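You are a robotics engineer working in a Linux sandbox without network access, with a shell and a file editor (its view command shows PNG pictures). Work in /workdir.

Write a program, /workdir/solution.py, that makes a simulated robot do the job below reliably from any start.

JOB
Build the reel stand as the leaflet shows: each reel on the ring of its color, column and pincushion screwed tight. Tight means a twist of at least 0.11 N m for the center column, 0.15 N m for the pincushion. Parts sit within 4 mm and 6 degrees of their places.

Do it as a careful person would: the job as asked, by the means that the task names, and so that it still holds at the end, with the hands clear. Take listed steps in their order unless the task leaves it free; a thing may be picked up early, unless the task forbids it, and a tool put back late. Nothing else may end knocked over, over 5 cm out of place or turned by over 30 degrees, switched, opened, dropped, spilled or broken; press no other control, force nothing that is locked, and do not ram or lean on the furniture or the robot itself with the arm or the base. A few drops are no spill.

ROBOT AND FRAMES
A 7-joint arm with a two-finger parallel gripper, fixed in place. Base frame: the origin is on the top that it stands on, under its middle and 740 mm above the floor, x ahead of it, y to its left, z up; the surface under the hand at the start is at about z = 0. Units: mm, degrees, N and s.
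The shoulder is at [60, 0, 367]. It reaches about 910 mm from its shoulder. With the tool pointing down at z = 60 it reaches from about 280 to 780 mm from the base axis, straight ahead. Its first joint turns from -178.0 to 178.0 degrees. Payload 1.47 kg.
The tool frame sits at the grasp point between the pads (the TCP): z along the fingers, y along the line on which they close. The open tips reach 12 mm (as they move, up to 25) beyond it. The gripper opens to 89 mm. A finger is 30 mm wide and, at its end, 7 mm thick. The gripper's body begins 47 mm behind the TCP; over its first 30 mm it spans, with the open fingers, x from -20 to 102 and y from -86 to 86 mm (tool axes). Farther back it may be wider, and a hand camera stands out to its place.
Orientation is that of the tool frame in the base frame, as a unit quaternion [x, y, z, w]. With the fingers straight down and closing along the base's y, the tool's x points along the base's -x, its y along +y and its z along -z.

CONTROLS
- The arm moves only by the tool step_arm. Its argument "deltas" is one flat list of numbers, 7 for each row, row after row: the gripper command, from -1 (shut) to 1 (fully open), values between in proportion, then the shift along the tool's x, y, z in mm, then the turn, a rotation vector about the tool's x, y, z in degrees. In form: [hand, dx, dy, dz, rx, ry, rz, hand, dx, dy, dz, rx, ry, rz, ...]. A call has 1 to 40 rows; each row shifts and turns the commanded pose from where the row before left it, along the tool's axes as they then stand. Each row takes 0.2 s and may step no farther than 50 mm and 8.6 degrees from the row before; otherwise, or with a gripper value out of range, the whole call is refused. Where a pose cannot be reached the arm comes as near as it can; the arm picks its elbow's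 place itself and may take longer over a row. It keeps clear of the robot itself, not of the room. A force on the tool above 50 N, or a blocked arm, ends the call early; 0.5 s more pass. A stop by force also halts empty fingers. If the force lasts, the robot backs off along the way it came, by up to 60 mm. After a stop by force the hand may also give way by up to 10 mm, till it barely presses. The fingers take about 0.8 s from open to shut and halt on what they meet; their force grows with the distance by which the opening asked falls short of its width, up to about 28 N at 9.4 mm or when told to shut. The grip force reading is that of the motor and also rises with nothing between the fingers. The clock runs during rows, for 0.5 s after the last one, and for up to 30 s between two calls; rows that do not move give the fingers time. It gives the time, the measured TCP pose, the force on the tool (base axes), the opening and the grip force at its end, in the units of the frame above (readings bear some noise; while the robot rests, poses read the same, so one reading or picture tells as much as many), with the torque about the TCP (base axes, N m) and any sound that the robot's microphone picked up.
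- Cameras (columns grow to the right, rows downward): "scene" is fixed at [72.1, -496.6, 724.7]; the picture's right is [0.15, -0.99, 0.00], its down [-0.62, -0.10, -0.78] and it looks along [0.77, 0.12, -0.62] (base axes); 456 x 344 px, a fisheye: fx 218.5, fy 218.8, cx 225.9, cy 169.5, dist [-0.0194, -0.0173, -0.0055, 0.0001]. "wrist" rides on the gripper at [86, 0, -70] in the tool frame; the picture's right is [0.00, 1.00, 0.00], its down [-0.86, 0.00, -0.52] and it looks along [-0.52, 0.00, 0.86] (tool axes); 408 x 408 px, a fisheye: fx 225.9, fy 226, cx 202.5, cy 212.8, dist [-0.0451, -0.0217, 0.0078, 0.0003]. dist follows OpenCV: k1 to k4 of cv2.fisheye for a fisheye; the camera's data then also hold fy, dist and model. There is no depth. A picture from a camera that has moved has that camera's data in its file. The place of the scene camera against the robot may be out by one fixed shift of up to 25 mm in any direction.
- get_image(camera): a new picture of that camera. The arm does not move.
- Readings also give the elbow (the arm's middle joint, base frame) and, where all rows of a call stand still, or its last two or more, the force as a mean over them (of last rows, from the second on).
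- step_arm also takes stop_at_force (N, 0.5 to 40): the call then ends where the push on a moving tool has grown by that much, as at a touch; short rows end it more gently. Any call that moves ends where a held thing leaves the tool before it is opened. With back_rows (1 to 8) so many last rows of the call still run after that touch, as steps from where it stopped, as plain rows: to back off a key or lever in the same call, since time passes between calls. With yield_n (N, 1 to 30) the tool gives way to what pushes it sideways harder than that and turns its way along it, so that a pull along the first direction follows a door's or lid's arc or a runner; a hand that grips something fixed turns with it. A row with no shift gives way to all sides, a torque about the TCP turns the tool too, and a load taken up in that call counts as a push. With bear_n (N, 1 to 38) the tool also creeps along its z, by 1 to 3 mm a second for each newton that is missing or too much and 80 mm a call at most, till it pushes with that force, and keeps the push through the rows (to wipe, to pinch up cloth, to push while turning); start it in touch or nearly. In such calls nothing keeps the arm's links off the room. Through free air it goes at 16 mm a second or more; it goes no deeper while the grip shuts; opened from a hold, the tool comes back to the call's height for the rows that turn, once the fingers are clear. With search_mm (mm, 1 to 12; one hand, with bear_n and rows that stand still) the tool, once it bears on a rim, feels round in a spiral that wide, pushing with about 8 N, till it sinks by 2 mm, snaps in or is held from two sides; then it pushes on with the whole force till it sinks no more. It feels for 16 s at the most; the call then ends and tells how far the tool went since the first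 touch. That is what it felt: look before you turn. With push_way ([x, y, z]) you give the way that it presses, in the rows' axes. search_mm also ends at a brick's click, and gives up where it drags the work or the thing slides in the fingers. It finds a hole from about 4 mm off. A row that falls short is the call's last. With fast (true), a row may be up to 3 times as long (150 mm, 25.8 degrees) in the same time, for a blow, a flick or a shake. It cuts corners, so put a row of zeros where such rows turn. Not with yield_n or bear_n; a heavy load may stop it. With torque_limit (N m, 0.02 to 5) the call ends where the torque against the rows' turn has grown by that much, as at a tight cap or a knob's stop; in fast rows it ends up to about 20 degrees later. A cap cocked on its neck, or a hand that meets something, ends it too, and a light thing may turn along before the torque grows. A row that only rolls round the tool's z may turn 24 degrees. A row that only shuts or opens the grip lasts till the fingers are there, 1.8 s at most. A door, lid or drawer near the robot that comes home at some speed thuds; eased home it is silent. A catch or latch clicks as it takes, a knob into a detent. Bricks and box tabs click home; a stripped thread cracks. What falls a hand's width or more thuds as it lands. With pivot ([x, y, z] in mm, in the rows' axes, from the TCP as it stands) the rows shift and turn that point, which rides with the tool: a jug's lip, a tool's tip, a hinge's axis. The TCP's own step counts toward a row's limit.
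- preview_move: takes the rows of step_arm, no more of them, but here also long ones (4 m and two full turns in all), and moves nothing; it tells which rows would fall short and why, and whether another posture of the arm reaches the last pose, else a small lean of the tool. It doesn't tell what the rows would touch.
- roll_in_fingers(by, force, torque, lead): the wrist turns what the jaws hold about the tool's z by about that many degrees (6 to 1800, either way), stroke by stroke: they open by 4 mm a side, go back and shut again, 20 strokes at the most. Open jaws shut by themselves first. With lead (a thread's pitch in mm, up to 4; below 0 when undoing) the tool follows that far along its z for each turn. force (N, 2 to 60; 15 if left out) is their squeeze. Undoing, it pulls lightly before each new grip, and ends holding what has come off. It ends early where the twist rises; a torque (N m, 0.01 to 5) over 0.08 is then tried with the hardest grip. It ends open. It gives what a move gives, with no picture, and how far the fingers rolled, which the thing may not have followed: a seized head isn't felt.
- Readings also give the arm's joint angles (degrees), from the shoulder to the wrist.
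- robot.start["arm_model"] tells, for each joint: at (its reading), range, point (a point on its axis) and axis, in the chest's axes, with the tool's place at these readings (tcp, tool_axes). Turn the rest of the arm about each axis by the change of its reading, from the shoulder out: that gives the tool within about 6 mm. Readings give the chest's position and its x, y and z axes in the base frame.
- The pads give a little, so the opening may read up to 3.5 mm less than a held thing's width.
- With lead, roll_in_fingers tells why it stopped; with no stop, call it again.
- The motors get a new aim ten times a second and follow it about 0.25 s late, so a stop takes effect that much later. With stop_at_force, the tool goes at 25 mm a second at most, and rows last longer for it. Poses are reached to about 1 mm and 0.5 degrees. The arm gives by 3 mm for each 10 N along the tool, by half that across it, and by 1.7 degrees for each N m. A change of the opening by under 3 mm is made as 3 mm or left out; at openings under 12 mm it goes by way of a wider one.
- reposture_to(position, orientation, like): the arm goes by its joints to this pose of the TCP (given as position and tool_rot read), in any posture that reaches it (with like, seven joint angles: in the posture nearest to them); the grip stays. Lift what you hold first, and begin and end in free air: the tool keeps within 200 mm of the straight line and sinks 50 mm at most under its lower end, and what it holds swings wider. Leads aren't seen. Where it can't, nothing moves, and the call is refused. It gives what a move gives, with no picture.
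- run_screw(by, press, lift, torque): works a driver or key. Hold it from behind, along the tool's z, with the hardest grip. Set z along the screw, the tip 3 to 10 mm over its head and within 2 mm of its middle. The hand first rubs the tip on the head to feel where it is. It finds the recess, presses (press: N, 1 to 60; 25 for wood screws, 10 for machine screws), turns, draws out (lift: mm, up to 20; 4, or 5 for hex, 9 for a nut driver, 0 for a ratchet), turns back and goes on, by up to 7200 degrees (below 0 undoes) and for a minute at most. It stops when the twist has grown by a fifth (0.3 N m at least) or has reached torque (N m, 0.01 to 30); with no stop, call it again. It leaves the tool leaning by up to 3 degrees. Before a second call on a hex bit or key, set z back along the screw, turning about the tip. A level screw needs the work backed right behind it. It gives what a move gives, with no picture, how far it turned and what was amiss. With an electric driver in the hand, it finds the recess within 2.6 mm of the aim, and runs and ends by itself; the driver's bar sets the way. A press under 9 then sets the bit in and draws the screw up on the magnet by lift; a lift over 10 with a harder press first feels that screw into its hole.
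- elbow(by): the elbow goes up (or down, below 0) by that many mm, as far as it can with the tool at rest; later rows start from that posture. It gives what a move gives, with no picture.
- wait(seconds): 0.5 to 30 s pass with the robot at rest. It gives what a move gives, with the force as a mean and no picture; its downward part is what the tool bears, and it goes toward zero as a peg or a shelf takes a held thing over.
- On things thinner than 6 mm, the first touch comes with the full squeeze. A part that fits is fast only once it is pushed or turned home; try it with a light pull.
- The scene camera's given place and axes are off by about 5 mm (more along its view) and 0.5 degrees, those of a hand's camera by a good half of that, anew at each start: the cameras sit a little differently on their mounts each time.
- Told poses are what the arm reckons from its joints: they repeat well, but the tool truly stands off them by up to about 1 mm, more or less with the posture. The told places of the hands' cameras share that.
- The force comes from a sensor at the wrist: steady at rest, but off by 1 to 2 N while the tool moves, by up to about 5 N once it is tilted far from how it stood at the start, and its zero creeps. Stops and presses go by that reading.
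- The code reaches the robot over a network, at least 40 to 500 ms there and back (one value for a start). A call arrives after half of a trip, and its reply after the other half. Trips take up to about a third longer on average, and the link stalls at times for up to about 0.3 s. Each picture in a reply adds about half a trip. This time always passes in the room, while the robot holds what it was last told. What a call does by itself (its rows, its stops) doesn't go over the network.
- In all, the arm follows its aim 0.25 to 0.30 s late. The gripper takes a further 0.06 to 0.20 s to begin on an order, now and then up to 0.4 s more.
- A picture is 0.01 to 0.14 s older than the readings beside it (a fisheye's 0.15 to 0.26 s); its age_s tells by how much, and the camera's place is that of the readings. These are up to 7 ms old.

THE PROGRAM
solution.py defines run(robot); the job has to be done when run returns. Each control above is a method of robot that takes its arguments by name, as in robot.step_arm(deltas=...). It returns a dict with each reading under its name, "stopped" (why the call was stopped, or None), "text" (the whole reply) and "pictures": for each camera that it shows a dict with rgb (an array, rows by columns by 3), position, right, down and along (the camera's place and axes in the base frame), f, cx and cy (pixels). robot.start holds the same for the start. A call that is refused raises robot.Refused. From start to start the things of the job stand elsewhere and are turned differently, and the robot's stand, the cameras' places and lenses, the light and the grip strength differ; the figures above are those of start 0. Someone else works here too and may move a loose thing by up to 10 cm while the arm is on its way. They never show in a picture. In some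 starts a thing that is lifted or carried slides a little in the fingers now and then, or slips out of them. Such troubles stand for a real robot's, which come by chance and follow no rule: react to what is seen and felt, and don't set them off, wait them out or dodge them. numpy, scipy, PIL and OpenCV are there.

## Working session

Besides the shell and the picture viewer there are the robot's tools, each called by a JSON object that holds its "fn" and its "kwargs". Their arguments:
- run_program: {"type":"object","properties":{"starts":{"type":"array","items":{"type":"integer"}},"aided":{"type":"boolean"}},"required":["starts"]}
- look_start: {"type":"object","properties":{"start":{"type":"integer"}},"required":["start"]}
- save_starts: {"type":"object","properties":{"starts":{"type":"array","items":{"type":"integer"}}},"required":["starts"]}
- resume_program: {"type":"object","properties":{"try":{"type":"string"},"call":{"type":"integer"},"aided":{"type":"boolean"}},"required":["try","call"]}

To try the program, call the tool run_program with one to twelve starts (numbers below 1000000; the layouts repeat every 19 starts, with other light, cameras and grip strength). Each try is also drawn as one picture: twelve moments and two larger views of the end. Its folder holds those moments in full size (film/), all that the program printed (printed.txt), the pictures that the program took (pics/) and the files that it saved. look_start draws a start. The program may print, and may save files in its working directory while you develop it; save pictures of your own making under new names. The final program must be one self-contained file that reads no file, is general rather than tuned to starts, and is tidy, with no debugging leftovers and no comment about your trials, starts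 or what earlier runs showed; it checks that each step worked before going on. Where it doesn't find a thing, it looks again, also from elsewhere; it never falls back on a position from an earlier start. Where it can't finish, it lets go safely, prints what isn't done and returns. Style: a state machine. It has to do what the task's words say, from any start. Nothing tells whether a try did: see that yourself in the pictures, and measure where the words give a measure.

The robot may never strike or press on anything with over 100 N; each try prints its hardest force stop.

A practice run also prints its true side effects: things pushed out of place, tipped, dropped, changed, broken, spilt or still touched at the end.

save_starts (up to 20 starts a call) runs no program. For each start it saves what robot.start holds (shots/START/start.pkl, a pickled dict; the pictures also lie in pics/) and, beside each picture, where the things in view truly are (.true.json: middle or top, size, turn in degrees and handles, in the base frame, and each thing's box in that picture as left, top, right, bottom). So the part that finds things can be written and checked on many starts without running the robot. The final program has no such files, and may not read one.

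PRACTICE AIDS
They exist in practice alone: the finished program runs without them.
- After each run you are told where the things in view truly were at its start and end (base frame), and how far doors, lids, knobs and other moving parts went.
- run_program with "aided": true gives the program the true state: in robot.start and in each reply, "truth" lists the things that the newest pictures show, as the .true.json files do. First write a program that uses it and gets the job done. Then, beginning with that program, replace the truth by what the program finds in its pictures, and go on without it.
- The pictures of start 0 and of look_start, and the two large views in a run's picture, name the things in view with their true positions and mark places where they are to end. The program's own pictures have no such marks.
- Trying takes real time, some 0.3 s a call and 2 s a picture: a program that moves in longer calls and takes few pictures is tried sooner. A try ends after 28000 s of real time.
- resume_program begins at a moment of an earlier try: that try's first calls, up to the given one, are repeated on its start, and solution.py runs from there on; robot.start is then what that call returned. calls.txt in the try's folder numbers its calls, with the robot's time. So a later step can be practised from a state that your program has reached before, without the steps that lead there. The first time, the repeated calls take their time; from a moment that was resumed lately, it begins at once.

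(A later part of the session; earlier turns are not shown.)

```bash
cd /workdir && cat src/c_view.py src/d_shape.py
```

```text
# ---------------------------------------------------------------- pictures

RED, GREEN, BLUE, BRASS, BROWN, PALE, DARK, WHITE, TABLE, PAPER, STEEL, HOLLOW = range(1, 13)
GRADES = {"uint8": 255, "int16": 4096}      # steps per unit of a packed image


def packed(image, kind):
    """An image in whole numbers, which take less memory."""
    return np.clip((image * GRADES[kind]).round(), np.iinfo(kind).min, np.iinfo(kind).max).astype(kind)


def sample(image, pixels):
    """Values of a plain or packed image at pixel positions of any array shape; zero outside it."""
    flat = pixels.reshape(-1, 2)
    padded = np.zeros((len(flat) // 1024 + 1, 1024, 2), np.float32)
    padded.reshape(-1, 2)[:len(flat)] = flat
    values = cv2.remap(image, padded, None, cv2.INTER_LINEAR) / np.float32(GRADES.get(image.dtype.name, 1))
    return values.reshape(-1, *image.shape[2:])[:len(flat)].reshape(pixels.shape[:-1] + image.shape[2:])


def blur(image, sigma):
    return cv2.GaussianBlur(np.float32(image), (0, 0), sigma)


def ramp(value, zero, one):
    return np.clip((value - zero) / (one - zero), 0, 1)


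def hues(rgb):
    """Red and blue against green, as logarithms."""
    logs = np.log(rgb + 4)
    return logs[..., ::2] - logs[..., 1:2]


def table_hue(images):
    """The hue that the table top has in this light: the commonest yellowish one among the bright pixels."""
    pixels = np.vstack([blur(image[:len(image) * 2 // 3], 1.5).reshape(-1, 3) for image in images])
    bright = pixels[(pixels.sum(1) > np.median(pixels.sum(1))) & (pixels.max(1) < 250)]
    counts, reds, blues = np.histogram2d(*hues(bright).T, 40, [(-0.2, 0.6), (-0.7, 0.1)])
    i, j = np.unravel_index((blur(counts, 1.5) * np.exp(-7 * blues[1:])).argmax(), counts.shape)
    return np.array([reds[i:i + 2].mean(), blues[j:j + 2].mean()])


class View:
    """One picture of the wrist camera: its geometry, its colour tones and its edges."""

    def __init__(self, picture, opening, mount, hue):
        self.told = np.array(picture["position"], float)
        self.told_frame = Rotation.from_matrix(np.array([picture[k] for k in ("right", "down", "along")]).T).as_matrix()
        self.focal, self.middle = np.array([picture["f"], picture["fy"]]), np.array([picture["cx"], picture["cy"]])
        self.bend = [*picture["dist"][::-1], 1.0]
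        self.rgb = picture["rgb"]
        self.remount(mount)
        usable, smooth = self.unblocked(opening, mount), blur(self.rgb, 0.8)
        grey = smooth.mean(2, keepdims=True)
        smooth, level = grey + 2 * (smooth - grey), blur(grey, 3)[..., None] + 12
        slope_x, slope_y = (np.gradient(smooth, axis=k) / level for k in (1, 0))
        xx, yy, xy = (p.mean(2) for p in (slope_x ** 2, slope_y ** 2, slope_x * slope_y))
        grain = blur(np.dstack([xx - yy, 2 * xy]) * (usable / (xx + yy + 0.035 ** 2))[..., None], 1.0)
        self.slope_x, self.slope_y, self.grain = (packed(layer, "int16") for layer in (slope_x, slope_y, grain))
        self.usable = packed(usable, "uint8")
        self.tones = {tone: packed(share * usable, "uint8") for tone, share in self.find_tones(hue).items()}

    def find_tones(self, hue):
        """How well each pixel matches each tone, with the table top, of about this hue, as the white balance."""
        raw, rgb = np.float32(self.rgb), blur(self.rgb, 0.6)
        (u, v), grey = np.moveaxis(hues(rgb) - hue, 2, 0).astype(np.float32), np.cbrt((rgb + 4).prod(2))
        table, blue = (np.hypot(u, v) < 0.1) & (self.usable > 0), np.log((rgb[..., 2] + 4) / 130)
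        if table.sum() > 3000:
            u, v, blue = (layer - np.median(layer[table]) for layer in (u, v, blue))
        red, brass = ramp(u + v / 2, 0.26, 0.42), ramp(-u - v, 0.05, 0.25) * ramp(u, -0.1, 0)
        glare = ramp(raw[..., 0], 238, 250) * ramp(v, 0.19, 0.15)
        off_white = np.hypot(u + 0.1, v - 0.2)
        paper = np.maximum(ramp(off_white, 0.15, 0.1), ramp(raw[..., 2], 220, 235)) * ramp(blue, -0.12, 0)
        green, hollow = ramp(u, -0.1, -0.28) * ramp(v, 0.12, 0), ramp(grey / blur(grey, 8), 0.55, 0.35)
        neutral = np.interp(v - u / 2, [0.09, 0.19, 0.5, 0.7], [0, 1, 1, 0]) * ramp(u, 0.12, 0.04) * (1 - green)
        return {RED: red, BRASS: brass, PAPER: paper, GREEN: green * (1 - glare),
                HOLLOW: hollow, STEEL: np.maximum(neutral * (1 - glare), hollow),
                BLUE: ramp(v - u / 2, 0.34, 0.46),
                BROWN: ramp(u, 0.01, 0.08) * (1 - red) * (1 - brass),
                DARK: ramp(grey / blur(grey, 4), 0.8, 0.5),
                PALE: np.maximum(ramp(np.hypot(u - 0.07, (v + 0.1) / 1.6), 0.17, 0.09), glare),
                TABLE: np.maximum(ramp(np.hypot(u, v / 1.4), 0.12, 0.08), glare),
                WHITE: ramp(off_white, 0.15, 0.08) * ramp(grey, 50, 85) * (1 - glare)}

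    def remount(self, mount):
        """Corrects the told pose by the camera's shift and turn on its mount."""
        self.eye, self.frame = self.told + self.told_frame @ mount[:3], self.told_frame @ turn(mount[3:])

    def offsets(self):
        """For each pixel, its offset from the middle of the picture in focal lengths."""
        return (np.dstack(np.indices(self.rgb.shape[:2])[::-1]) - self.middle) / self.focal

    def unblocked(self, opening, mount):
        """Where the picture shows neither the hand nor the rim of the lens."""
        mask = (length(self.offsets()) < 1.02).astype(np.float32)
        for block in hand_blocks(opening)[:10]:
            rays = ((block_points(block, 10) - CAMERA) @ CAMERA_FRAME - mount[:3]) @ turn(mount[3:])
            cv2.fillConvexPoly(mask, cv2.convexHull(self.lens(rays).round().astype(np.int32)), 0.0)
        return cv2.erode(mask, np.ones((5, 5)), borderValue=0)

    def cut_out(self, screens):
        """Makes the view blind where it shows one of these boxes."""
        offsets, thetas = self.offsets(), np.linspace(0, 1.4, 50)
        theta = np.interp(length(offsets), thetas * np.polyval(self.bend, thetas ** 2), thetas)[..., None]
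        far = self.eye + 1500 * np.dstack([unit(offsets) * np.sin(theta), np.cos(theta)]) @ self.frame.T
        hidden = np.any([screen.hides(far, self.eye) for screen in screens], 0)
        hidden = cv2.dilate(hidden.astype(np.uint8), np.ones((3, 3)))
        for layer in (self.usable, self.grain, *self.tones.values()):
            layer[hidden > 0] = 0
        return self

    def pixels(self, points):
        return self.lens((points - self.eye) @ self.frame)

    def lens(self, rays):
        """The pixels of rays that are given in the camera's axes."""
        off = np.hypot(rays[..., 0], rays[..., 1]) + 1e-9
        theta = np.minimum(np.arctan2(off, rays[..., 2]), 1.4)
        return rays[..., :2] * (theta * np.polyval(self.bend, theta ** 2) / off)[..., None] * self.focal + self.middle

    def shows(self, points):
        return sample(self.usable, self.pixels(points)) > 0.9

    def trace(self, points, tangents):
        """Pixels of points on a curve, and the curve's normals in the picture."""
        pixels = self.pixels(points)
        return pixels, unit(self.pixels(points + 0.1 * tangents) - pixels)[..., ::-1] * [1, -1]

    def pixel_rates(self, points):
        """How the pixels of these points move for a step along x, y and z."""
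        return self.pixels(points[..., None, :] + 0.5 * np.eye(3)) - self.pixels(points[..., None, :] - 0.5 * np.eye(3))

    def nearest_edges(self, pixels, normals, reach):
        """Offsets along the normals to the edges near these pixels, and a weight for each."""
        steps = np.arange(-reach - 2, reach + 2.1, 0.5)
        spots = pixels[:, None] + steps[:, None] * normals[:, None]
        sx, sy, nx, ny = sample(self.slope_x, spots), sample(self.slope_y, spots), *normals.T[:, :, None, None]
        across, along = length(sx * nx + sy * ny), length(sx * ny - sy * nx)
        strength = np.maximum(across - 0.7 * along, 0) * sample(self.usable, spots)
        crest = (across >= np.roll(across, 1, 1)) & (across >= np.roll(across, -1, 1)) & (abs(steps) <= reach)
        best = (crest * np.sqrt(strength) * np.exp(-(steps / reach) ** 2)).argmax(1)[:, None]
        peak = np.take_along_axis(strength * crest, best, 1)
        hump = np.maximum(strength - 0.6 * peak, 0) * (abs(steps - steps[best]) < 1.6) + 1e-9
        return (hump * steps).sum(1) / hump.sum(1), peak[:, 0] ** 2 / (peak[:, 0] ** 2 + 0.07 ** 2)


# ---------------------------------------------------------------- shapes

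class Shape:
    """A turned part. Its profile runs from the middle of the bottom to the middle of the top, as rows of
    radius, height and the tone of the face that begins there. Discs are flat marks: x, y, height, radius, tone.
    The cue is the spot that shows best: tone, place and size. Rests are the ways it may lie: tilt, number of
    directions and heights of what it may lie on. A match above sure needs no second guess. Fold tells how often
    its marks repeat in one turn."""

    def __init__(self, name, profile, cue, rests, sure, discs=(), fold=0):
        self.name, self.cue, self.rests, self.sure, self.fold = name, cue, rests, sure, fold
        corners, tones = np.array([row[:2] for row in profile], float), [row[2] for row in profile]
        self.corners, (self.radius, self.height) = corners, corners.max(0)
        runs = np.diff(corners, axis=0)
        normals = unit(runs[:, ::-1] * [1, -1])
        rims, sides, spots = [], [], []
        for k, (radius, height) in enumerate(corners[:-1]):
            if radius > 0:
                ways = self.around(radius)
                sharp = angle(normals[k - 1], normals[k]) > 50 or tones[k - 1] != tones[k]
                rims += [(radius * w + height * UP, np.cross(UP, w),
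                          *(n[0] * w + n[1] * UP for n in normals[k - 1:k + 1]), sharp * UP) for w in ways]
            count = int(abs(runs[k, 1]) / 3.5)
            sides += [(*(corners[k] + runs[k] * (i + 0.5) / count), *normals[k]) for i in range(count)]
            count = int(length(runs[k]) / 9) + 1
            for r, h in corners[k] + np.outer((np.arange(count) + 0.5) / count, runs[k]) if tones[k] else ():
                spots += [(r * w + h * UP, normals[k, 0] * w + normals[k, 1] * UP, tones[k])
                          for w in self.around(r / 2.5)]
        for x, y, height, radius, tone in discs:
            centre = np.array([x, y, height])
            rims += [(centre + radius * w, np.cross(UP, w), UP, UP, UP) for w in self.around(radius)]
            spots += [(centre + share * radius * w, UP, tone)
                      for w in self.around(radius / 2.5) for share in (0.5, 0.87) if tone]
        self.rims, self.sides = np.array(rims), np.array(sides).reshape(-1, 4)
        self.spots, self.spot_tones = np.array([s[:2] for s in spots]), np.array([s[2] for s in spots])
        section = np.vstack([corners, corners[::-1] * [-1, 1]]).astype(np.float32)
        radii, heights = np.arange(0, self.radius + 20, 0.5), np.arange(-20, self.height + 20, 0.5)
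        self.gaps = np.float32([[-cv2.pointPolygonTest(section, (r, h), True) for r in radii] for h in heights])

    @staticmethod
    def around(radius):
        """Level directions, the more the wider the circle."""
        return heading(np.linspace(0, 360, int(np.clip(1.8 * radius, 10, 60)), endpoint=False))

    def gap(self, points):
        """Distance of points (own frame) from the surface, below zero inside."""
        at = np.stack([np.hypot(points[..., 0], points[..., 1]), points[..., 2] + 20], -1)
        near = np.clip(at, 0, (np.array(self.gaps.shape[::-1]) - 1.01) / 2)
        return sample(self.gaps, 2 * near) + length(at - near)

    def outline(self, eye):
        """Points and tangents of the edges that face an eye (all in the own frame)."""
        points, tangents, before, after, sharp = self.rims.swapaxes(0, 1)
        first, second = (((eye - points) * n).sum(1) > 0 for n in (before, after))
        keep = (first != second) | (first & (sharp[:, 2] > 0))
        points, tangents = [points[keep]], [tangents[keep]]
        r, h, outward, upward = self.sides.T
        cosine = (r - upward * (eye[2] - h) / outward) / (np.hypot(*eye[:2]) + 1e-9)
        r, h, outward, upward, cosine = np.c_[self.sides, cosine][abs(cosine) < 1].T[..., None]
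        for side in (-1, 1):
            ways = heading(bearing(eye) + side * np.degrees(np.arccos(cosine[:, 0])))
            points.append(r * ways + h * UP)
            tangents.append(outward * UP - upward * ways)
        return np.vstack(points), np.vstack(tangents)


def facets(shape):
    """Small patches that cover a shape: their middles, normals and areas."""
    found = []
    for corner, run in zip(shape.corners, np.diff(shape.corners, axis=0)):
        count, (outward, upward) = int(length(run) / 2) + 1, unit(run[::-1] * [1, -1])
        for r, h in corner + np.outer((np.arange(count) + 0.5) / count, run):
            ways = shape.around(r)
            area = 2 * np.pi * r * length(run) / count / len(ways)
            found += [(r * w + h * UP, outward * w + upward * UP, area) for w in ways]
    return [np.array(column) for column in zip(*found)]


class Body:
    """A shape at a pose: place is the middle of its bottom, the frame's z its axis."""

    def __init__(self, shape, place, frame=np.eye(3)):
        self.shape, self.place, self.frame, self.axis = shape, np.array(place, float), frame, frame[:, 2]
        self.middle, self.top = self.at(shape.height / 2), self.at(shape.height)
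        self.tilt, self.reach = angle(self.axis, UP), np.hypot(shape.radius, shape.height / 2)
        self.lowest = self.place[2] + (shape.corners @ [-np.hypot(*self.axis[:2]), self.axis[2]]).min()

    def at(self, height):
        return self.place + height * self.axis

    def moved(self, shift, spin=np.zeros(3)):
        """This body shifted, and turned about its middle."""
        frame = turn(spin) @ self.frame
        return Body(self.shape, self.middle + shift - self.shape.height / 2 * frame[:, 2], frame)

    def within(self, place, frame):
        """This body's pose in the axes of another frame."""
        return Body(self.shape, (self.place - place) @ frame, frame.T @ self.frame)

    def carried(self, place, frame):
        """The reverse of within."""
        return Body(self.shape, place + frame @ self.place, frame @ self.frame)

    def gap(self, points):
        return self.shape.gap((points - self.place) @ self.frame)

    def hides(self, points, eye):
        """Which points this body covers as seen from an eye."""
        rays, reach = unit(eye - points), self.reach
        closest = ((self.middle - points) * rays).sum(1)
        hidden = (length(points + closest[:, None] * rays - self.middle) < reach) & (closest > -reach)
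        steps = np.maximum(closest[hidden, None] - reach, 1.0) + np.arange(0, 2 * reach, 3.0)
        hidden[hidden] = (self.gap(points[hidden, None] + steps[..., None] * rays[hidden, None]) < -0.3).any(1)
        return hidden

    def in_sight(self, view, points, others):
        """Which points a view shows, with this body and the others in the way."""
        keep = view.shows(points)
        for body in (self, *others):
            keep[keep] = ~body.hides(points[keep], view.eye)
        return keep

    def outline(self, view, others=()):
        """Points and tangents of the edges that a view should show."""
        points, tangents = (p @ self.frame.T for p in self.shape.outline((view.eye - self.place) @ self.frame))
        keep = self.in_sight(view, points + self.place, others)
        return points[keep] + self.place, tangents[keep]

    def surface(self, view, others=()):
        """Points and tones of the faces that a view should show."""
        points, normals = self.shape.spots.swapaxes(0, 1) @ self.frame.T
        points = points + self.place
        keep = (unit(view.eye - points) * normals).sum(1) > 0.25
        keep[keep] = self.in_sight(view, points[keep], others)
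        return points[keep], self.shape.spot_tones[keep]


class Stand:
    """The foot and the parts on it, seen and moved as one body."""

    def __init__(self, parts):
        self.parts, self.foot, self.shape, self.middle = parts, parts[0], parts[0].shape, parts[0].middle

    def moved(self, shift, spin=np.zeros(3)):
        rotation = turn(spin)
        return Stand([Body(p.shape, self.middle + shift + rotation @ (p.place - self.middle), rotation @ p.frame)
                      for p in self.parts])

    def gather(self, method, view, others):
        found = [method(p, view, [b for b in (*self.parts, *others) if b is not p]) for p in self.parts]
        return [np.concatenate(column) for column in zip(*found)]

    def outline(self, view, others=()):
        return self.gather(Body.outline, view, others)

    def surface(self, view, others=()):
        return self.gather(Body.surface, view, others)


def fit(body, views, slack, others=(), reaches=(5, 3, 2, 2), axes=np.eye(3)):
    """Shifts and turns a body till its outline lies on the edges in the views. Slack tells how far it may
    well go: three shifts and three turns, along the given axes."""
    start, total, scale = body, np.zeros(6), np.kron(np.eye(2), axes) * slack
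    for reach in reaches if views else ():
        rates, offsets, weights = [], [], []
        for view in views:
            points, tangents = body.outline(view, others)
            pixels, normals = view.trace(points, tangents)
            offset, weight = view.nearest_edges(pixels, normals, reach)
            rate = (view.pixel_rates(points) * normals[:, None]).sum(2)
            rates.append(np.hstack([rate, np.radians(np.cross(points - body.middle, rate))]) @ scale)
            offsets.append(offset)
            weights.append(weight)
        rates, offsets, weights, step = np.vstack(rates), np.hstack(offsets), np.hstack(weights), np.zeros(6)
        for width in (reach, reach / 2, reach / 3, reach / 4):
            trust = rates.T * weights / (1 + ((offsets - rates @ step) / width) ** 2)
            step = np.linalg.solve(trust @ rates + np.eye(6), trust @ offsets - total)
        total += step
        body = start.moved(*(scale @ total).reshape(2, 3))
    return body


def calibrate(foot, views, mount):
    """Finds how the camera sits on its mount, and the foot's pose, from views of the foot from several sides."""
    for reach in (9, 6, 3, 2):
        edges = []
        for view in views:
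            points, tangents = foot.outline(view)
            flat = (points[:, 2] > foot.top[2] - 0.5) & (length(points - foot.top) < 70)
            pixels, normals = view.trace(points[flat], tangents[flat])
            offset, weight = view.nearest_edges(pixels, normals, reach)
            edges.append((points[flat] - foot.place, pixels + offset[:, None] * normals, normals * weight[:, None]))

        def misses(x):
            found = [x[:6] / [4, 4, 4, 1, 1, 1]]
            for view, (points, pixels, normals) in zip(views, edges):
                view.remount(x[:6])
                expected = view.pixels(foot.place + [*x[6:8], 0] + points @ turn(x[8] * UP).T)
                found.append(((expected - pixels) * normals).sum(1))
            return np.hstack(found)

        x = least_squares(misses, np.r_[mount, 0, 0, 0], loss="soft_l1", f_scale=reach / 6).x
        mount, foot, error = x[:6], foot.moved([*x[6:8], 0], x[8] * UP), np.median(abs(misses(x)))
    return mount, foot, error
```

```bash
cd /workdir && cat src/e_parts.py && sed -n 1,330p src/h_job.py
```

```text
# ---------------------------------------------------------------- the parts

RINGS = {GREEN: 41 * heading(0), RED: 41 * heading(120), BLUE: 41 * heading(240)}       # in the foot's frame
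PEG = 65 * heading(180)
DECK = 26.2                                 # height of the foot's top
LEVELS = (0, 8, DECK)                       # table, board, foot

FOOT = Shape("foot", [(0, 0, 0), (83, 0, 0), (86, 4, 0), (84, 13, 0), (78.5, DECK, 0), (0, DECK, 0)],
             cue=(GREEN, RINGS[GREEN] + DECK * UP, 12), rests=[(0, 48, [0])], sure=0.8,
             discs=[(*at[:2], DECK, 22.4, tone) for tone, at in RINGS.items()], fold=1)
COLUMN = Shape("centre column",
               [(0, 0, BROWN), (12.9, 0, BROWN), (12.9, 13, BROWN), (11.6, 16, BROWN), (12.4, 22, BROWN),
                (12, 47, BROWN), (11, 54, BROWN), (12.9, 57.5, BROWN), (12.9, 61.5, BROWN),
                (3.3, 61.5, BRASS), (3.3, 90, BRASS), (0, 90, 0)],
               cue=(BRASS, 76 * UP, 4), sure=0.7,
               rests=[(90, 40, LEVELS), (0, 1, LEVELS), (78, 30, [0]), (101, 30, [0])])
ROD = Shape("rod", [(0, 0, BRASS), (2, 0, BRASS), (3, 2, BRASS), (3, 85, BRASS), (2, 87, BRASS), (0, 87, 0)],
            cue=(BRASS, 44 * UP, 3), sure=0.42,
            rests=[(0, 1, [9]), (90, 60, LEVELS), (83, 60, [0]), (70, 60, [0])])
REELS = {tone: Shape(f"{name} reel",
                     [(0, 0, DARK), (5.1, 0, PALE), (17.2, 0, 0), (17.2, 3.5, 0), (16.4, 3.5, tone),
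                      (16.4, 42.5, 0), (17.2, 42.5, 0), (17.2, 46, PALE), (5.1, 46, DARK), (0, 46, 0)],
                     cue=(tone, 23 * UP, 9), sure=0.75,
                     rests=[(0, 1, LEVELS), (90, 24, LEVELS),
                            (15, 8, [0]), (35, 12, [0]), (55, 16, [0]), (76, 20, [0])])
         for tone, name in ((GREEN, "green"), (RED, "red"), (BLUE, "blue"))}
THIMBLE = Shape("thimble", [(0, 0, 0), (9.8, 0, 0), (9, 3, 0), (7.7, 18, WHITE), (5.5, 21, WHITE), (0, 22, 0)],
                cue=(STEEL, 18 * UP, 4), sure=0.63,
                rests=[(0, 1, LEVELS), (97, 12, LEVELS), (180, 1, LEVELS)])
PLATE = Shape("top plate",
              [(0, 0, BROWN), (52.3, 0, BROWN), (52.3, 6, BROWN), (16.7, 6, BROWN), (16.7, 18, BROWN),
               (4.4, 18, DARK), (0, 18, 0)],
              cue=(DARK, 6 * UP, 3), sure=0.75,
              rests=[(0, 8, (17, 8, 0)), (12, 12, (0, 8)), (25, 16, (0, 8))],
              discs=[(*at[:2], 6, 4.4, 0) for at in RINGS.values()], fold=3)
CUSHION = Shape("pincushion",
                [(0, 0, DARK), (3.8, 0, BROWN), (15, 0, BROWN), (26.3, 7.6, BROWN), (25.8, 17.5, RED),
                 (27.5, 22.5, RED), (27.5, 29.5, RED), (22.3, 38.3, RED), (5.8, 44.4, GREEN), (0, 45, 0)],
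                cue=(RED, 28 * UP, 14), sure=0.8,
                rests=[(0, 1, LEVELS), *((tilt, 18, (0, 8)) for tilt in (15, 34, 60, 85, 120, 160)), (180, 1, LEVELS)])


class Step:
    """One part of the leaflet and how it is put on.

    Its bottom meets the stand at the height entry and ends at the height home, over spot. It is gripped at one
    of the heights grips, where it is width wide, with the hand leaning against its axis by lean at most. Its
    hole is felt for in steps of play. A match above seen tells that it is there. A screwed part rests on its
    thread at the height rest. It needs the twist tight, and is twisted up to firm, to the end of its thread."""

    def __init__(self, name, shape, spot, entry, home, grips, width, lean, play, seen,
                 rest=None, lead=0.0, tight=0.0, firm=0.0):
        self.name, self.shape, self.spot, self.entry, self.home = name, shape, spot, entry, home
        self.grips, self.width, self.lean, self.play, self.seen = grips, width, lean, play, seen
        self.rest, self.lead, self.tight, self.firm = rest or home, lead, tight, firm
        self.failures, self.pickups, self.twist = 0, 0, 0.0
        self.lost = []                      # where the part last left the fingers


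def leaflet_steps():
    """The steps in the order of the leaflet."""
    middle = np.zeros(3)
    return [Step("centre column", COLUMN, middle, entry=41, home=DECK, grips=(52, 42, 32), width=25.5, lean=0,
                 play=1.4, seen=0.5, rest=30, lead=1.5, tight=0.11, firm=0.36),
            *(Step(f"rod for the {REELS[tone].name}", ROD, at, entry=DECK, home=10, grips=(72, 80, 58, 44), width=6.1,
                   lean=90, play=1.5, seen=0.33) for tone, at in RINGS.items()),
            *(Step(REELS[tone].name, REELS[tone], at, entry=97, home=DECK, grips=(40, 30, 48), width=33.4,
                   lean=30, play=2.2, seen=0.6) for tone, at in RINGS.items()),
            Step("thimble", THIMBLE, PEG, entry=41, home=DECK, grips=(30, 22), width=17.9, lean=45,
                 play=3.0, seen=0.31),
            Step("top plate", PLATE, middle, entry=116, home=86, grips=(32.5,), width=33.8, lean=0,
                 play=1.4, seen=0.48),
            Step("pincushion", CUSHION, middle, entry=116, home=104, grips=(28, 20), width=55.1, lean=0,
                 play=1.4, seen=0.55, rest=111.5, lead=1.25, tight=0.15, firm=0.28)]


# ---------------------------------------------------------------- the job

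NUDGES = [(0, 0), (0, 0), (1, 0), (-1, 0), (0, 1), (0, -1), (2, 0), (-2, 0),       # where a hole is felt for
          (1.2, 1.2), (-1.2, -1.2), (1.2, -1.2), (-1.2, 1.2)]
AROUND = [(0, -230), (0, 230), (0, 0), (-200, -300), (-200, 300),                  # where a part is looked for,
          (0, 480), (0, -480), (220, 200), (-250, 0)]                              # in the foot's frame
LONG = 50                                   # a part that goes on farther than this runs down a rod
STRAIGHT = 13.5                             # a wrist that is bent less than this is nearly straight
PATIENCE = 10                               # failures in one step before the job is given up


class Job:
    """The state machine. Each state is a method that returns the next one."""

    def __init__(self, robot):
        self.robot, self.arm = robot, Arm(robot)
        self.room, self.steps = Room(self.arm.chain, robot.start["pictures"]["scene"]["position"]), leaflet_steps()
        self.mount = np.zeros(6)            # the wrist camera's shift and turn on its mount
        self.hue = None                     # the hue of the table top in its pictures
        self.floor = HIGH                   # the height above which the hand travels
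        self.views = []                     # the views that the next state builds on
        self.part = self.held = None        # the part in work: on the table, and in the tool frame
        self.sag = UP                       # which way was down, in the tool frame, when it was last seen there
        self.purpose, self.misses = FIT, 0  # what it is picked up for, and how often the fingers did not get it
        self.haunts, self.blanks = [], []   # where the part is still to be sought, and where it was not

    def run(self):
        state = self.find_foot
        while state:
            try:
                state = state()
            except Exception as trouble:    # a refused call or a fit that breaks down is a failure like any other
                state = None if state == self.park else self.note(trouble)
        print(f"Not done: {', '.join(step.name for step in self.steps)}." if self.steps else "The reel stand is built.")

    @property
    def step(self):
        return self.steps[0]

    def note(self, trouble):
        """Counts a failure and picks the state that deals with it."""
        if not self.steps:
            print(f"The last look at the stand failed: {trouble}.")
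            return self.park
        print(f"{self.step.name}: {trouble}")
        self.step.failures += 1
        if self.step.failures < PATIENCE:
            return self.recover
        return self.give_up if self.step.failures < PATIENCE + 4 else self.park

    # -- moving and looking

    def go(self, place, frame, like):
        """Rises, swings over and sinks to a pose, feeling for what may be in the way."""
        arm = self.arm
        self.room.failed.append((place, frame))
        hand, pads = hand_points(arm.width, self.held)
        above = np.clip(self.floor - (place + hand @ frame.T)[:, 2].min(), 0, 50) * UP
        joints = arm.chain.inverse((place + above)[None], frame[None], like[None])[0][0]
        arm.swing(self.room.route(arm.joints, joints, hand, pads, self.floor))
        if not arm.near(place, frame) and arm.feel(place, 7, 5, frame):
            raise Trouble(f"the hand did not get there ({arm.stopped})")
        self.room.failed.pop()

    def snap(self):
        """A view from where the hand is, once it is at rest."""
        self.arm.rest()
        return View(self.robot.get_image(camera="wrist")["pictures"]["wrist"], self.arm.width, self.mount, self.hue)

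    def inspect(self, target, count, distance=170, screened=True):
        """Views of a place from several sides."""
        arm, views = self.arm, []
        if not self.held and arm.hand < 1:
            arm.rise(CRUISE + 50)
            arm.grip(OPEN)
        for _ in range(count):
            earlier = [view.eye for view in views]
            self.go(*self.room.vantage(target, distance, self.floor, earlier, arm.joints, self.held, arm.width))
            views.append(self.snap().cut_out(self.room.screens) if screened else self.snap())
        return views

    def refit_stand(self, views, others=()):
        """Brings the stand's pose up to date; false if it is no longer there."""
        others, stand = [*others, *self.room.loose], self.room.stand
        stand = fit(stand, views, [2, 2, 0.01, 0.003, 0.003, 2], others, (4, 2, 2))
        if match(stand, views, others)[0] < (0.42 if len(views) > 1 else 0.3):
            return False
        self.room.stand = stand
        return True

    def leaning(self, rod, views, others):
        """A rod in its hole in the foot, leaning as the views show it."""
        foot = self.room.stand.foot
        holes = [foot.place + foot.frame @ at + 10 * UP for at in RINGS.values()]
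        hole = min(holes, key=lambda hole: length(hole - rod.place))
        leans = [Body(ROD, hole, turn(lean)) for lean in combos(*[np.arange(-6, 7, 1.5)] * 2, [0]) if length(lean) < 7]
        rod = max(leans, key=lambda body: match(body, views, others)[0] - 0.01 * body.tilt)
        return fit(rod, views, [0.3, 0.3, 0.05, 0.5, 0.5, 0.01], others, (2, 2))

    def refit_rods(self, views):
        """Brings the lean of the rods in the foot up to date."""
        parts = self.room.stand.parts
        self.room.stand = Stand([self.leaning(part, views, [other for other in parts if other is not part])
                                 if part.shape is ROD else part for part in parts])

    def refind_stand(self):
        """Finds the stand again after it was moved."""
        stand = self.room.stand
        views = self.inspect(stand.middle, 3, 300)
        span = combos(np.arange(-12, 13, 3), np.arange(-12, 13, 3), [0])
        tried = [stand] + [stand.moved(foot.middle - stand.middle, turn_between(stand.foot.frame, foot.frame))
                           for _, foot in find(FOOT, views, stand.middle, 200, wanted=2)]
        tried = [s.moved(span[match(s, views, (), span).argmax()]) for s in tried]
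        self.room.stand = max((fit(s, views, SLIDING) for s in tried), key=lambda s: match(s, views)[0])
        if not self.refit_stand(views):
            raise Trouble("the stand is not to be seen")

    def spot(self, shape, views, centre, reach, wanted=1):
        """The best matches of a shape between the things that are known."""
        return find(shape, views, centre, reach, self.room.bodies() + self.room.screens, wanted)

    def look_around(self, body, views):
        """Notes a part as loose if the views show it near the place where it was missed."""
        for score, found in self.spot(body.shape, views, body.middle, 130)[:1]:
            if score > 0.8 * body.shape.sure:
                self.room.loose.append(found)

    def refit_loose(self, views, centre):
        """Brings the poses of the loose parts near a centre up to date, and forgets those that are gone."""
        room = self.room
        for body in [b for b in room.loose if length(b.middle - centre) < 170 and shown_twice(views, b.middle)]:
            room.loose.remove(body)
            others, near = room.bodies(), best_views(views, body.middle, 3)
            settled = settle(body, near, others)
            if match(settled, near, others)[0] > 0.65 * body.shape.sure:
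                room.loose.append(settled)
            else:
                self.look_around(body, views)

    def in_hand(self):
        """The held part where it now is."""
        return self.held.carried(self.arm.place, self.arm.frame)

    def refit_held(self, view):
        """Finds how the part sits in the fingers, and returns it where it now is."""
        arm = self.arm
        if arm.width < self.step.width - 4:
            raise Trouble("it slipped out of the fingers")
        part = seat_in_fingers(self.in_hand(), view, arm.place, arm.frame, self.room.stand.parts, arm.frame @ self.sag)
        self.held, self.sag = part.within(arm.place, arm.frame), -UP @ arm.frame
        return part

    def hold_at(self, goal, shift=0):
        """The hand's pose that puts the held part at a goal."""
        frame = goal.frame @ self.held.frame.T
        return goal.place + shift - frame @ self.held.place, frame

    def let_go(self):
        """Opens the fingers and draws them back."""
        arm = self.arm
        self.held = None
        arm.grip(max(self.step.width + 9, arm.width))
        arm.follow([(arm.place - 50 * arm.frame[:, 2], arm.aim[1])], 12)

    # -- states: getting to know the table

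    def find_foot(self):
        """Looks down from a fan of high poses till the foot and the leaflet are found."""
        arm, room = self.arm, self.room
        around = bearing(arm.place - SHOULDER)
        yaws = [yaw for yaw in around % 30 + np.arange(-150, 121, 30) if abs(yaw) < 125]
        room.stand, room.leaflet, room.walls, self.floor = None, None, [], HIGH
        self.hue = table_hue([self.robot.start["pictures"]["wrist"]["rgb"], *(view.rgb for view in self.views)])
        arm.rise(HIGH - 40)
        self.views = [self.snap()]
        if abs(arm.joints[0] - around) > 20:
            arm.swing(arm.chain.raised(np.linspace(arm.joints, [around, -10, 0, 130, 0, 58, 0], 5)[1:], HIGH - 20))
        while yaws:
            yaw = min(yaws, key=lambda a: abs(a - around) + 0.2 * abs(a))
            yaws.remove(yaw)
            legs = int(abs(yaw - arm.joints[0]) / 32) + 1
            arm.swing([lookout(a) for a in np.linspace(arm.joints[0], yaw, legs + 1)[1:]])
            self.views.append(self.snap())
            if len(self.views) > 2 and not room.stand:
                for score, foot in find(FOOT, self.views, SHOULDER, 760)[:1]:
                    if score > FOOT.sure and shown_twice(self.views, foot.top):
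                        room.stand, around = Stand([foot]), bearing(foot.place + 170 * foot.frame[:, 0] - SHOULDER)
                        across = foot.frame[:, 1]
                        yaws = [a for a in yaws if abs((SHOULDER + 400 * heading(a) - foot.place) @ across) < 570]
            if len(self.views) > 3 and room.stand:
                leaflet = find_leaflet(self.views, room.stand.middle * [1, 1, 0])
                enough = 0.6 if any(abs(a - around) < 60 for a in yaws) else 0.4
                if edge_match(leaflet, self.views)[0] > enough and shown_twice(self.views, leaflet.front):
                    room.leaflet = leaflet
                    room.fence()
                    break
        if not room.leaflet:
            raise Trouble(f"the {'leaflet' if room.stand else 'foot'} is not to be seen")
        self.floor = CRUISE
        return self.measure_foot

    def measure_foot(self):
        """Close views of the foot give its pose, the camera's seat on its mount and the leaflet's edge."""
        room, foot = self.room, self.room.stand.foot
        near = self.inspect(foot.top, 4, screened=False)
        if match(settle(foot, near), near)[0] < 0.6:
            raise Trouble("the foot is not where it was")
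        foot = settle(foot, near)
        wide = [view for view in self.views if match(settle(foot, [view]), [view])[0] > 0.7]
        self.mount, foot, error = calibrate(foot, near + wide, self.mount)
        if error > 0.45:
            raise Trouble("the views of the foot do not agree")
        room.stand, self.views = Stand([foot]), near + self.views
        for view in self.views:
            view.remount(self.mount)
        self.views += self.inspect(room.leaflet.front, 1, 260, screened=False)
        room.leaflet = room.leaflet.fitted(self.views)
        room.fence()
        return self.survey

    def survey(self):
        """Finds the parts on both sides of the foot, and the bare places on the table."""
        room, foot = self.room, self.room.stand.foot
        views = [view.cut_out(room.screens) for view in self.views]
        for side in (-230, 230):
            views += self.inspect(foot.place + side * foot.frame[:, 1], 3, 300)
        room.loose = []
        for shape in (CUSHION, PLATE, *REELS.values(), ROD, COLUMN, THIMBLE):
            wanted = 3 if shape is ROD else 1
            found = self.spot(shape, views, foot.place, 500, wanted)
            for k, (score, body) in enumerate(found):
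                close_second = shape is THIMBLE and score > found[0][0] - 0.1
                if score > 0.65 * shape.sure and (k < wanted or close_second):
                    room.loose.append(body)
        rods = np.array([body.place for body in room.loose if body.shape is ROD and body.tilt < 10]).reshape(-1, 3)
        if len(rods) > 1:
            row = max((a - b for a in rods for b in rods), key=length)
            half = [min(length(row), 100) / 2 + 28, 14, 16]
            room.rack = Box(rods.mean(0) * [1, 1, 0] + 16 * UP, half, turn(bearing(row) * UP))
        room.ground = Ground(views, foot.place)
        return self.begin_step

    # -- states: fetching a part

    def begin_step(self):
        """Starts the search for the part of the next step afresh."""
        if not self.steps:
            return self.review
        foot = self.room.stand.foot
        self.haunts, self.blanks = self.step.lost + [foot.place + foot.frame @ [x, y, 0] for x, y in AROUND], []
        return self.locate

    def locate(self):
        """Looks closely at the place where the part is thought to be."""
        room, shape = self.room, self.step.shape
        guesses = [body for body in room.loose if body.shape is shape]
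        if not guesses:
            return self.seek
        distances = [length(body.middle - room.stand.middle) for body in guesses]
        guess = guesses[np.argmin([far + 9 * body.tilt * (far > 100) for body, far in zip(guesses, distances)])]
        try:
            views = self.views = self.inspect(guess.middle, 3)
        except Trouble:
            if self.step.failures < 2:
                raise
            room.loose.remove(guess)        # a guess that cannot be looked at must not hold up the search
            self.blanks.append(guess.middle)
            return self.locate
        room.loose.remove(guess)
        self.refit_loose(views, guess.middle)
        if length(guess.middle - room.stand.middle) < 190 and not self.refit_stand(views):
            self.refind_stand()
        for score, self.part in self.spot(shape, views, guess.middle, 130)[:1]:
            moved = length(self.part.middle - guess.middle)
            if score > shape.sure * (0.9 - 0.03 * self.step.failures - 0.25 * ramp(moved, 8, 4)):
                room.loose.append(self.part)
                return self.pick if moved < 45 else self.locate
        self.blanks.append(guess.middle)
        if len(self.blanks) == 1:
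            self.haunts.insert(0, guess.middle * [1, 1, 0])
        return self.locate

    def seek(self):
        """Searches the next piece of the table for the part."""
        room, shape = self.room, self.step.shape
        if not self.haunts:
            raise Trouble("it is not to be seen")
        centre = self.haunts.pop(0)
        try:
            views = self.inspect(centre, 3, 260)
        except Trouble:
            return self.seek
        for score, body in self.spot(shape, views, centre, 300, 2):
            fresh = all(length(body.middle - blank) > 20 for blank in self.blanks)
            if fresh and score > shape.sure * (0.65 - 0.03 * self.step.failures):
                room.loose.append(body)
                break
        return self.locate

    def pick(self):
        """Takes the part, after a last look that it is still there."""
        arm, room, step = self.arm, self.room, self.step
        plan = room.plan(self.part, step, self.views, arm.joints) if self.misses < 2 else None
        step.pickups += 1
        if step.pickups > PATIENCE:
            raise Trouble("it does not come to lie well")
        if not plan:
            return self.drag
        grasp, self.purpose, way_out = plan
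        arm.grip(grasp.opening)
        ahead = grasp.frame[:, 2]
        self.go(grasp.place - 45 * ahead, grasp.frame, grasp.joints)
        view, others = self.snap(), room.bodies(self.part)
        seen = fit(self.part, [view], [0.5, 0.5, 0.01, 0.003, 0.003, 0.3], others)
        place = grasp.place + seen.middle - self.part.middle
        enough = step.seen / (1.5 + step.failures)
        if match(seen, [view], others)[0] < enough or length(place - grasp.place) > 3.5:
            raise Trouble("it has moved")
        room.failed.append((grasp.place, grasp.frame))
        self.misses += 1
        low = step.shape is ROD and self.part.tilt > 60     # so low that the tips have to go right down beside it
        if arm.feel(place - 2 * low * UP, 4, 4, grasp.frame):
            if length(arm.place - place) > 12:
                raise Trouble("the fingers met something above it")
            if not low:
                arm.move(arm.place - (1.5 + tip_reach(step.width) - tip_reach(grasp.opening)) * ahead)
        arm.grip(0)
        if abs(arm.width - step.width) > 3:
            arm.grip(grasp.opening)
            raise Trouble("the fingers missed it")
```

```bash
cd /workdir && sed -n 330,650p src/h_job.py
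```

```text
            raise Trouble("the fingers missed it")
        self.held = between_pads(grasp.held.carried(place, grasp.frame).within(arm.place, arm.frame))
        self.sag, self.misses = -UP @ arm.frame, 0
        room.loose = [body for body in room.loose if body.shape is not step.shape or
                      step.shape is ROD and body is not self.part]
        room.failed.pop()
        if way_out.any():
            arm.move(arm.place + way_out, step=6)
        arm.rise(arm.place[2] + 35, 10)
        return self.insert if self.purpose == FIT else self.set_down

    def drag(self):
        """Draws a part that the fingers cannot get round toward the open, with their shut tips on its top."""
        arm, self.misses = self.arm, 0
        if self.part.shape is ROD and self.part.tilt < 10:
            raise Trouble("the hand cannot get at it")
        place, frame, joints, shift = self.room.tug(self.part, arm.joints)
        arm.grip(0)
        self.go(place + 25 * UP, frame, joints)
        if arm.feel(place - 6 * UP, 2.5, 1.5) and arm.place[2] < place[2] + 6:
            arm.follow([(arm.place + shift, frame)], 2.0, bear_n=4, push_way=(-UP @ frame).tolist())
        arm.rise(arm.place[2] + 40, 10)
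        return self.locate

    def set_down(self):
        """Puts the part on a free spot, from where it can be taken better."""
        arm, room, step = self.arm, self.room, self.step
        self.refit_held(self.snap())
        for purpose, frame in ((self.purpose, arm.frame), (SHIFT, tool_frame(0, 0))):
            goals = room.goals(purpose, step, self.held, arm.place, frame)
            cost, goal, place, frame, joints = room.placings(self.held, step.width, goals, arm.joints)
            if cost < np.inf:
                break
        else:
            raise Trouble("there is no room to put it down")
        self.go(place + 35 * UP, frame, joints)
        self.refit_held(self.snap())
        place, frame = self.hold_at(goal)
        arm.move(place + 25 * UP, frame)
        if not arm.feel(place - 25 * UP, 2.5, 1.5) or arm.place[2] > place[2] + 12 + 3 * step.failures:
            room.ground.spots = room.ground.spots[length(room.ground.spots - goal.middle * [1, 1, 0]) > 70]
            raise Trouble("the spot is no bare table")
        part = self.in_hand()
        room.loose.append(part.moved(-part.lowest * UP))
        arm.move(arm.place + 0.5 * UP)
        self.let_go()
        return self.locate

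    # -- states: putting a part on

    def gauge(self, goal):
        """A rod that has slid along its length looks much the same, so its end is felt for beside its hole."""
        arm = self.arm
        place, _ = self.hold_at(goal, 10 * unit((goal.place - self.room.stand.foot.place) * [1, 1, 0]))
        arm.move(place + (arm.place[2] - place[2]) * UP)
        if arm.feel(place, 3, 2):
            rod = self.in_hand()
            self.held = rod.moved((DECK - rod.place[2]) * rod.axis).within(arm.place, arm.frame)
        arm.rise(arm.place[2] + 15)

    def line_up(self, seat, height, nudge):
        """Brings the held part over its seat (given on the foot) by sight. Returns the seat and the way from it
        to where the part enters."""
        arm, room = self.arm, self.room
        for _ in range(3):
            view = self.snap()
            part = self.refit_held(view)
            if not self.refit_stand([view], [part]):
                self.refind_stand()
                raise Trouble("the stand has moved")
            goal, mouth = seat.carried(room.stand.foot.place, room.stand.foot.frame), np.zeros(3)
            for rod in room.stand.parts:
                if rod.shape is ROD and seat.shape in REELS.values() and length((rod.place - goal.place)[:2]) < 10:
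                    mouth = (rod.top - goal.place) * [1, 1, 0]
            place, frame = self.hold_at(goal, mouth + nudge + (height - goal.place[2]) * UP)
            done = length((place - arm.place)[:2]) < 1.5 and abs(place[2] - arm.place[2]) < 3
            if arm.feel(place, 4, 4, frame):
                raise Trouble("it touched too early")
            if done:
                break
        return goal, mouth + nudge

    def lower(self, goal, mouth):
        """Lowers the held part from over its mouth toward its goal. Where it sticks halfway, it is shifted
        a little, or turned if it has more holes than one."""
        arm, step = self.arm, self.step
        depth, spins = step.entry - step.rest, (2.5, -2.5, 5, -5, 0, 0, 3.5, -3.5, 7, -7)
        legs = [mouth + (depth - 12) * UP, 0.7 * mouth + 20 * UP] if depth > LONG else []
        end, frame = self.hold_at(goal, (0 if legs else mouth) - 3 * UP)
        if not any(arm.feel(self.hold_at(goal, leg)[0], 3, 3) for leg in legs):
            arm.feel(end, 3, 2)
        for k, spin in enumerate(spins):
            above = self.in_hand().place[2] - step.rest
            if not 4 < above < depth - 14:
                break
            turned = goal.moved(0, spin * UP * bool(step.shape.fold))
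            way = heading(137 * k)
            place, twisted = self.hold_at(turned, 2.5 * way if legs else mouth + 0.2 * min(k, 4) * way)
            arm.move(arm.place + 2 * UP)
            arm.move(place + (above + 2) * UP, twisted)
            if not arm.feel(place + (above - 6) * UP, 3, 2):
                arm.feel(end, 3, 2, frame)

    def insert(self):
        """Lowers the part onto its seat; where it lands on a rim, tries again close by."""
        arm, room, step = self.arm, self.room, self.step
        depth, highest, taken = step.entry - step.rest, -np.inf, self.held.axis
        for attempt, nudge in enumerate(NUDGES):
            if attempt and depth > LONG:
                views = self.inspect(room.stand.foot.place + 85 * UP, 2)
                self.refit_stand(views)
                self.refit_rods(views)
            gauging = step.shape is ROD and (attempt + bool(step.failures)) % 2
            if not attempt or depth > LONG or gauging:
                cost, goal, place, frame, joints = room.placings(self.held, step.width, room.seats(step), arm.joints)
                if cost == np.inf:
                    raise Trouble("the hand has no room at the stand")
                seat = goal.within(room.stand.foot.place, room.stand.foot.frame)
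                self.go(place + (depth + 40) * UP, frame, joints)
                if gauging:
                    self.gauge(goal)
            across = unit(frame[:, 1] * [1, 1, 0])
            offset = step.play * (nudge[0] * np.cross(UP, across) + nudge[1] * across)
            goal, mouth = self.line_up(seat, step.entry + 12, offset)
            off_axis = angle(self.held.axis, -UP) > 4 or abs(self.held.place[0]) > 3
            if angle(self.held.axis, taken) > 15 or step.lead and off_axis:
                raise Trouble("it sits askew in the fingers")
            self.lower(goal, mouth)
            touched = arm.stopped
            above = self.refit_held(self.snap()).place[2] - step.rest
            if above < min(4, depth / 2) or above < min(7, highest - 0.8 * depth):
                arm.move(arm.place + 0.5 * UP)
                if step.lead:
                    return self.screw
                self.let_go()
                return self.check
            highest = max(highest, above)
            arm.feel(arm.place + (depth + 12 - above) * UP, 8, 4)
            if not touched:
                raise Trouble("the hand does not get down there")
        raise Trouble("it does not go on")

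    def centre_on_screw(self, back=0, height=None):
        """Opens the fingers and sets the hand on the axis of the stand, rolled back by some degrees."""
        arm = self.arm
        height = height or arm.place[2]
        arm.grip(self.step.width + 9)
        frame = tipped(-arm.frame[:, 2]).T @ arm.frame @ turn(-back * UP)
        arm.follow([(self.room.stand.foot.place + height * UP, frame)])

    def screw(self):
        """Runs the part down its thread, a few strokes at a time, till the twist rises."""
        arm, step = self.arm, self.step
        self.held, turns = None, (step.rest - step.home) / step.lead + 2
        if abs(arm.joints[5]) < STRAIGHT:
            return self.screw_by_strokes
        for by in [120] + [360] * int(turns + 0.5):
            arm.read(self.robot.roll_in_fingers(by=by, force=20, torque=0.13, lead=step.lead))
            if length((arm.place - self.room.stand.middle)[:2]) > 6:
                raise Trouble("the hand has drawn the stand aside")
            stopped = arm.stopped
            self.centre_on_screw()
            if stopped and by > 120:
                break
        return self.tighten

    def screw_by_strokes(self):
        """With the wrist nearly straight the hand does not keep its place while it rolls,
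        so it is set on the axis anew for each quarter turn."""
        arm, step = self.arm, self.step
        height = arm.place[2]
        for stroke in range(int(4 * (step.rest - step.home) / step.lead) + 10):
            self.centre_on_screw(90 * (arm.joints[6] > 0), height)
            arm.grip(step.width - 4)
            goal = self.room.stand.foot.place + (height - step.lead / 4) * UP
            if not arm.follow([(goal, arm.aim[1] @ turn(90 * UP))], torque_limit=0.13) and stroke:
                break
        return self.tighten

    def tighten(self):
        """Twists with the hardest grip till the part comes to a firm stop, and reads the twist at the wrist."""
        arm, step = self.arm, self.step
        for _ in range(3):
            self.centre_on_screw(back=70 * (arm.joints[6] > 100))
            slack, twists = arm.twist, []
            arm.grip(0)
            if abs(arm.width - step.width) > 4:
                raise Trouble("the fingers missed it")
            for _ in range(32):
                arm.follow([(arm.aim[0], arm.aim[1] @ turn(0.8 * UP))])
                twists.append(slack - arm.twist)
                if arm.stopped or twists[-1] > step.firm:
                    break
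            step.twist = max(twists)
            if step.twist > min(step.firm, 2.4 * step.tight):
                break
        self.let_go()
        return self.check

    def seated(self, seat, views):
        """The part of this step, fitted to the views near its seat."""
        step, others = self.step, self.room.stand.parts
        if step.shape is ROD:
            return self.leaning(seat, views, others)
        rises = np.outer(np.arange(0, step.rest - step.home + 1), UP)
        spin = max(range(-15, 16) if step.shape.fold else [0], key=lambda s: match(seat.moved(0, s * UP), views)[0])
        part = seat.moved(rises[match(seat, views, others, rises).argmax()], spin * UP)
        for _ in range(2):
            part = fit(part, views, [1, 1, 0.7, 0.5, 0.5, 0.1], others)
        return part

    def check(self):
        """Looks whether the part of this step sits at its place."""
        room, step = self.room, self.step
        views = self.inspect(room.home(step).middle, 2)
        if not self.refit_stand(views, [room.home(step)]):
            self.refind_stand()
            return self.check
        seat = room.home(step)
        part = self.seated(seat, views)
        off, spin = part.place - seat.place, turn_between(seat.frame, part.frame)[2] * bool(step.shape.fold)
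        if match(part, views, room.stand.parts)[0] < step.seen or length(off[:2]) > 3.8 or part.tilt > 8:
            print(f"{step.name}: not at its place")
            self.look_around(seat, views)
            step.failures += 1
            return self.begin_step if step.failures < PATIENCE else self.give_up
        if abs(spin) > 2.5 + step.failures // 3 or step.lead and (off[2] > 3 or step.twist < 1.15 * step.tight):
            self.part = part
            return self.take_up
        print(f"{step.name}: in place, {length(off):.1f} mm and {part.tilt:.1f} degrees off"
              + f", tightened with {step.twist:.2f} N m" * bool(step.lead))
        room.stand = Stand(room.stand.parts + [part if step.shape is ROD else seat])
        if PLATE not in [body.shape for body in room.stand.parts]:
            self.refit_rods(views)
        room.loose = [body for body in room.loose if body.shape is not step.shape or step.shape is ROD]
        room.failed = []
        self.steps.pop(0)
        return self.begin_step

    def take_up(self):
        """Goes back to a part that is on the stand, but not yet tight or not square with the foot."""
        arm, room, step, part = self.arm, self.room, self.step, self.part
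        step.failures += 1
        if step.failures >= PATIENCE:
            return self.give_up
        held, seat = Body(step.shape, step.grips[0] * UP, turn([180, 0, 0])), room.home(step)
        seats = [seat.moved((part.place[2] - step.home) * UP, spin * UP) for spin in range(0, 360, 20)]
        cost, _, place, frame, joints = room.placings(held, step.width, seats, arm.joints)
        if cost == np.inf:
            raise Trouble("the hand has no room at the stand")
        arm.grip(step.width + 15)
        self.go(place + 70 * UP, frame, joints)
        if arm.feel(place, 4, 4):
            raise Trouble("the fingers met something above it")
        if step.lead:
            return self.screw
        arm.grip(0)
        arm.follow([(arm.aim[0], turn(turn_between(part.frame, seat.frame)[2] * UP) @ arm.aim[1])], swing=1.5)
        self.let_go()
        return self.check

    # -- states: trouble and the end

    def recover(self):
        """Gets clear after a failure and goes on from what is found."""
        arm, room, step = self.arm, self.room, self.step
        if not room.ground:
            return self.find_foot
        arm.rest(2)
        if self.held and arm.width > step.width - 4:
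            room.failed.append((arm.place, arm.frame))
            arm.rise(min(arm.place[2] + 30, 200), 10)
            if self.purpose == FIT and (step.failures % 2 or step.shape is ROD):
                return self.insert
            self.purpose = STAND_UP if step.failures % 4 < 3 else SHIFT
            return self.set_down
        if self.held:
            step.lost, step.pickups = [arm.place * [1, 1, 0]], 0
        dropped, self.held = self.held, None
        if arm.place[2] < CRUISE + 60:
            self.let_go()
        if length((arm.place - room.stand.middle)[:2]) < 110 and (dropped or step.lead or step.shape is PLATE):
            step.failures -= 1
            return self.check
        return self.begin_step

    def review(self):
        """A last look at the whole stand."""
        stand = self.room.stand
        views = self.inspect(stand.middle + 50 * UP, 4, 200)
        self.refit_stand(views)
        for part in self.room.stand.parts[1:]:
            others = self.room.bodies(part)
            if part.shape not in (ROD, COLUMN) and match(part, views, others)[0] < 0.5 * part.shape.sure:
                print(f"The {part.shape.name} no longer shows at its place.")
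        return self.park

    def give_up(self):
        """Puts down what is held: on a free spot or, failing that, on what lies below."""
        arm, step = self.arm, self.step
        if self.held and arm.width > step.width - 4:
            self.purpose = SHIFT if step.failures % 2 else STAND_UP
            if step.failures < PATIENCE + 3:
                self.set_down()
            elif arm.feel(arm.place * [1, 1, 0], 3, 4):
                self.let_go()
        return self.park

    def park(self):
        """Takes the hand up and clear of the things."""
        self.arm.rise(HIGH - 40)
        return None


def run(robot):
    Job(robot).run()
```

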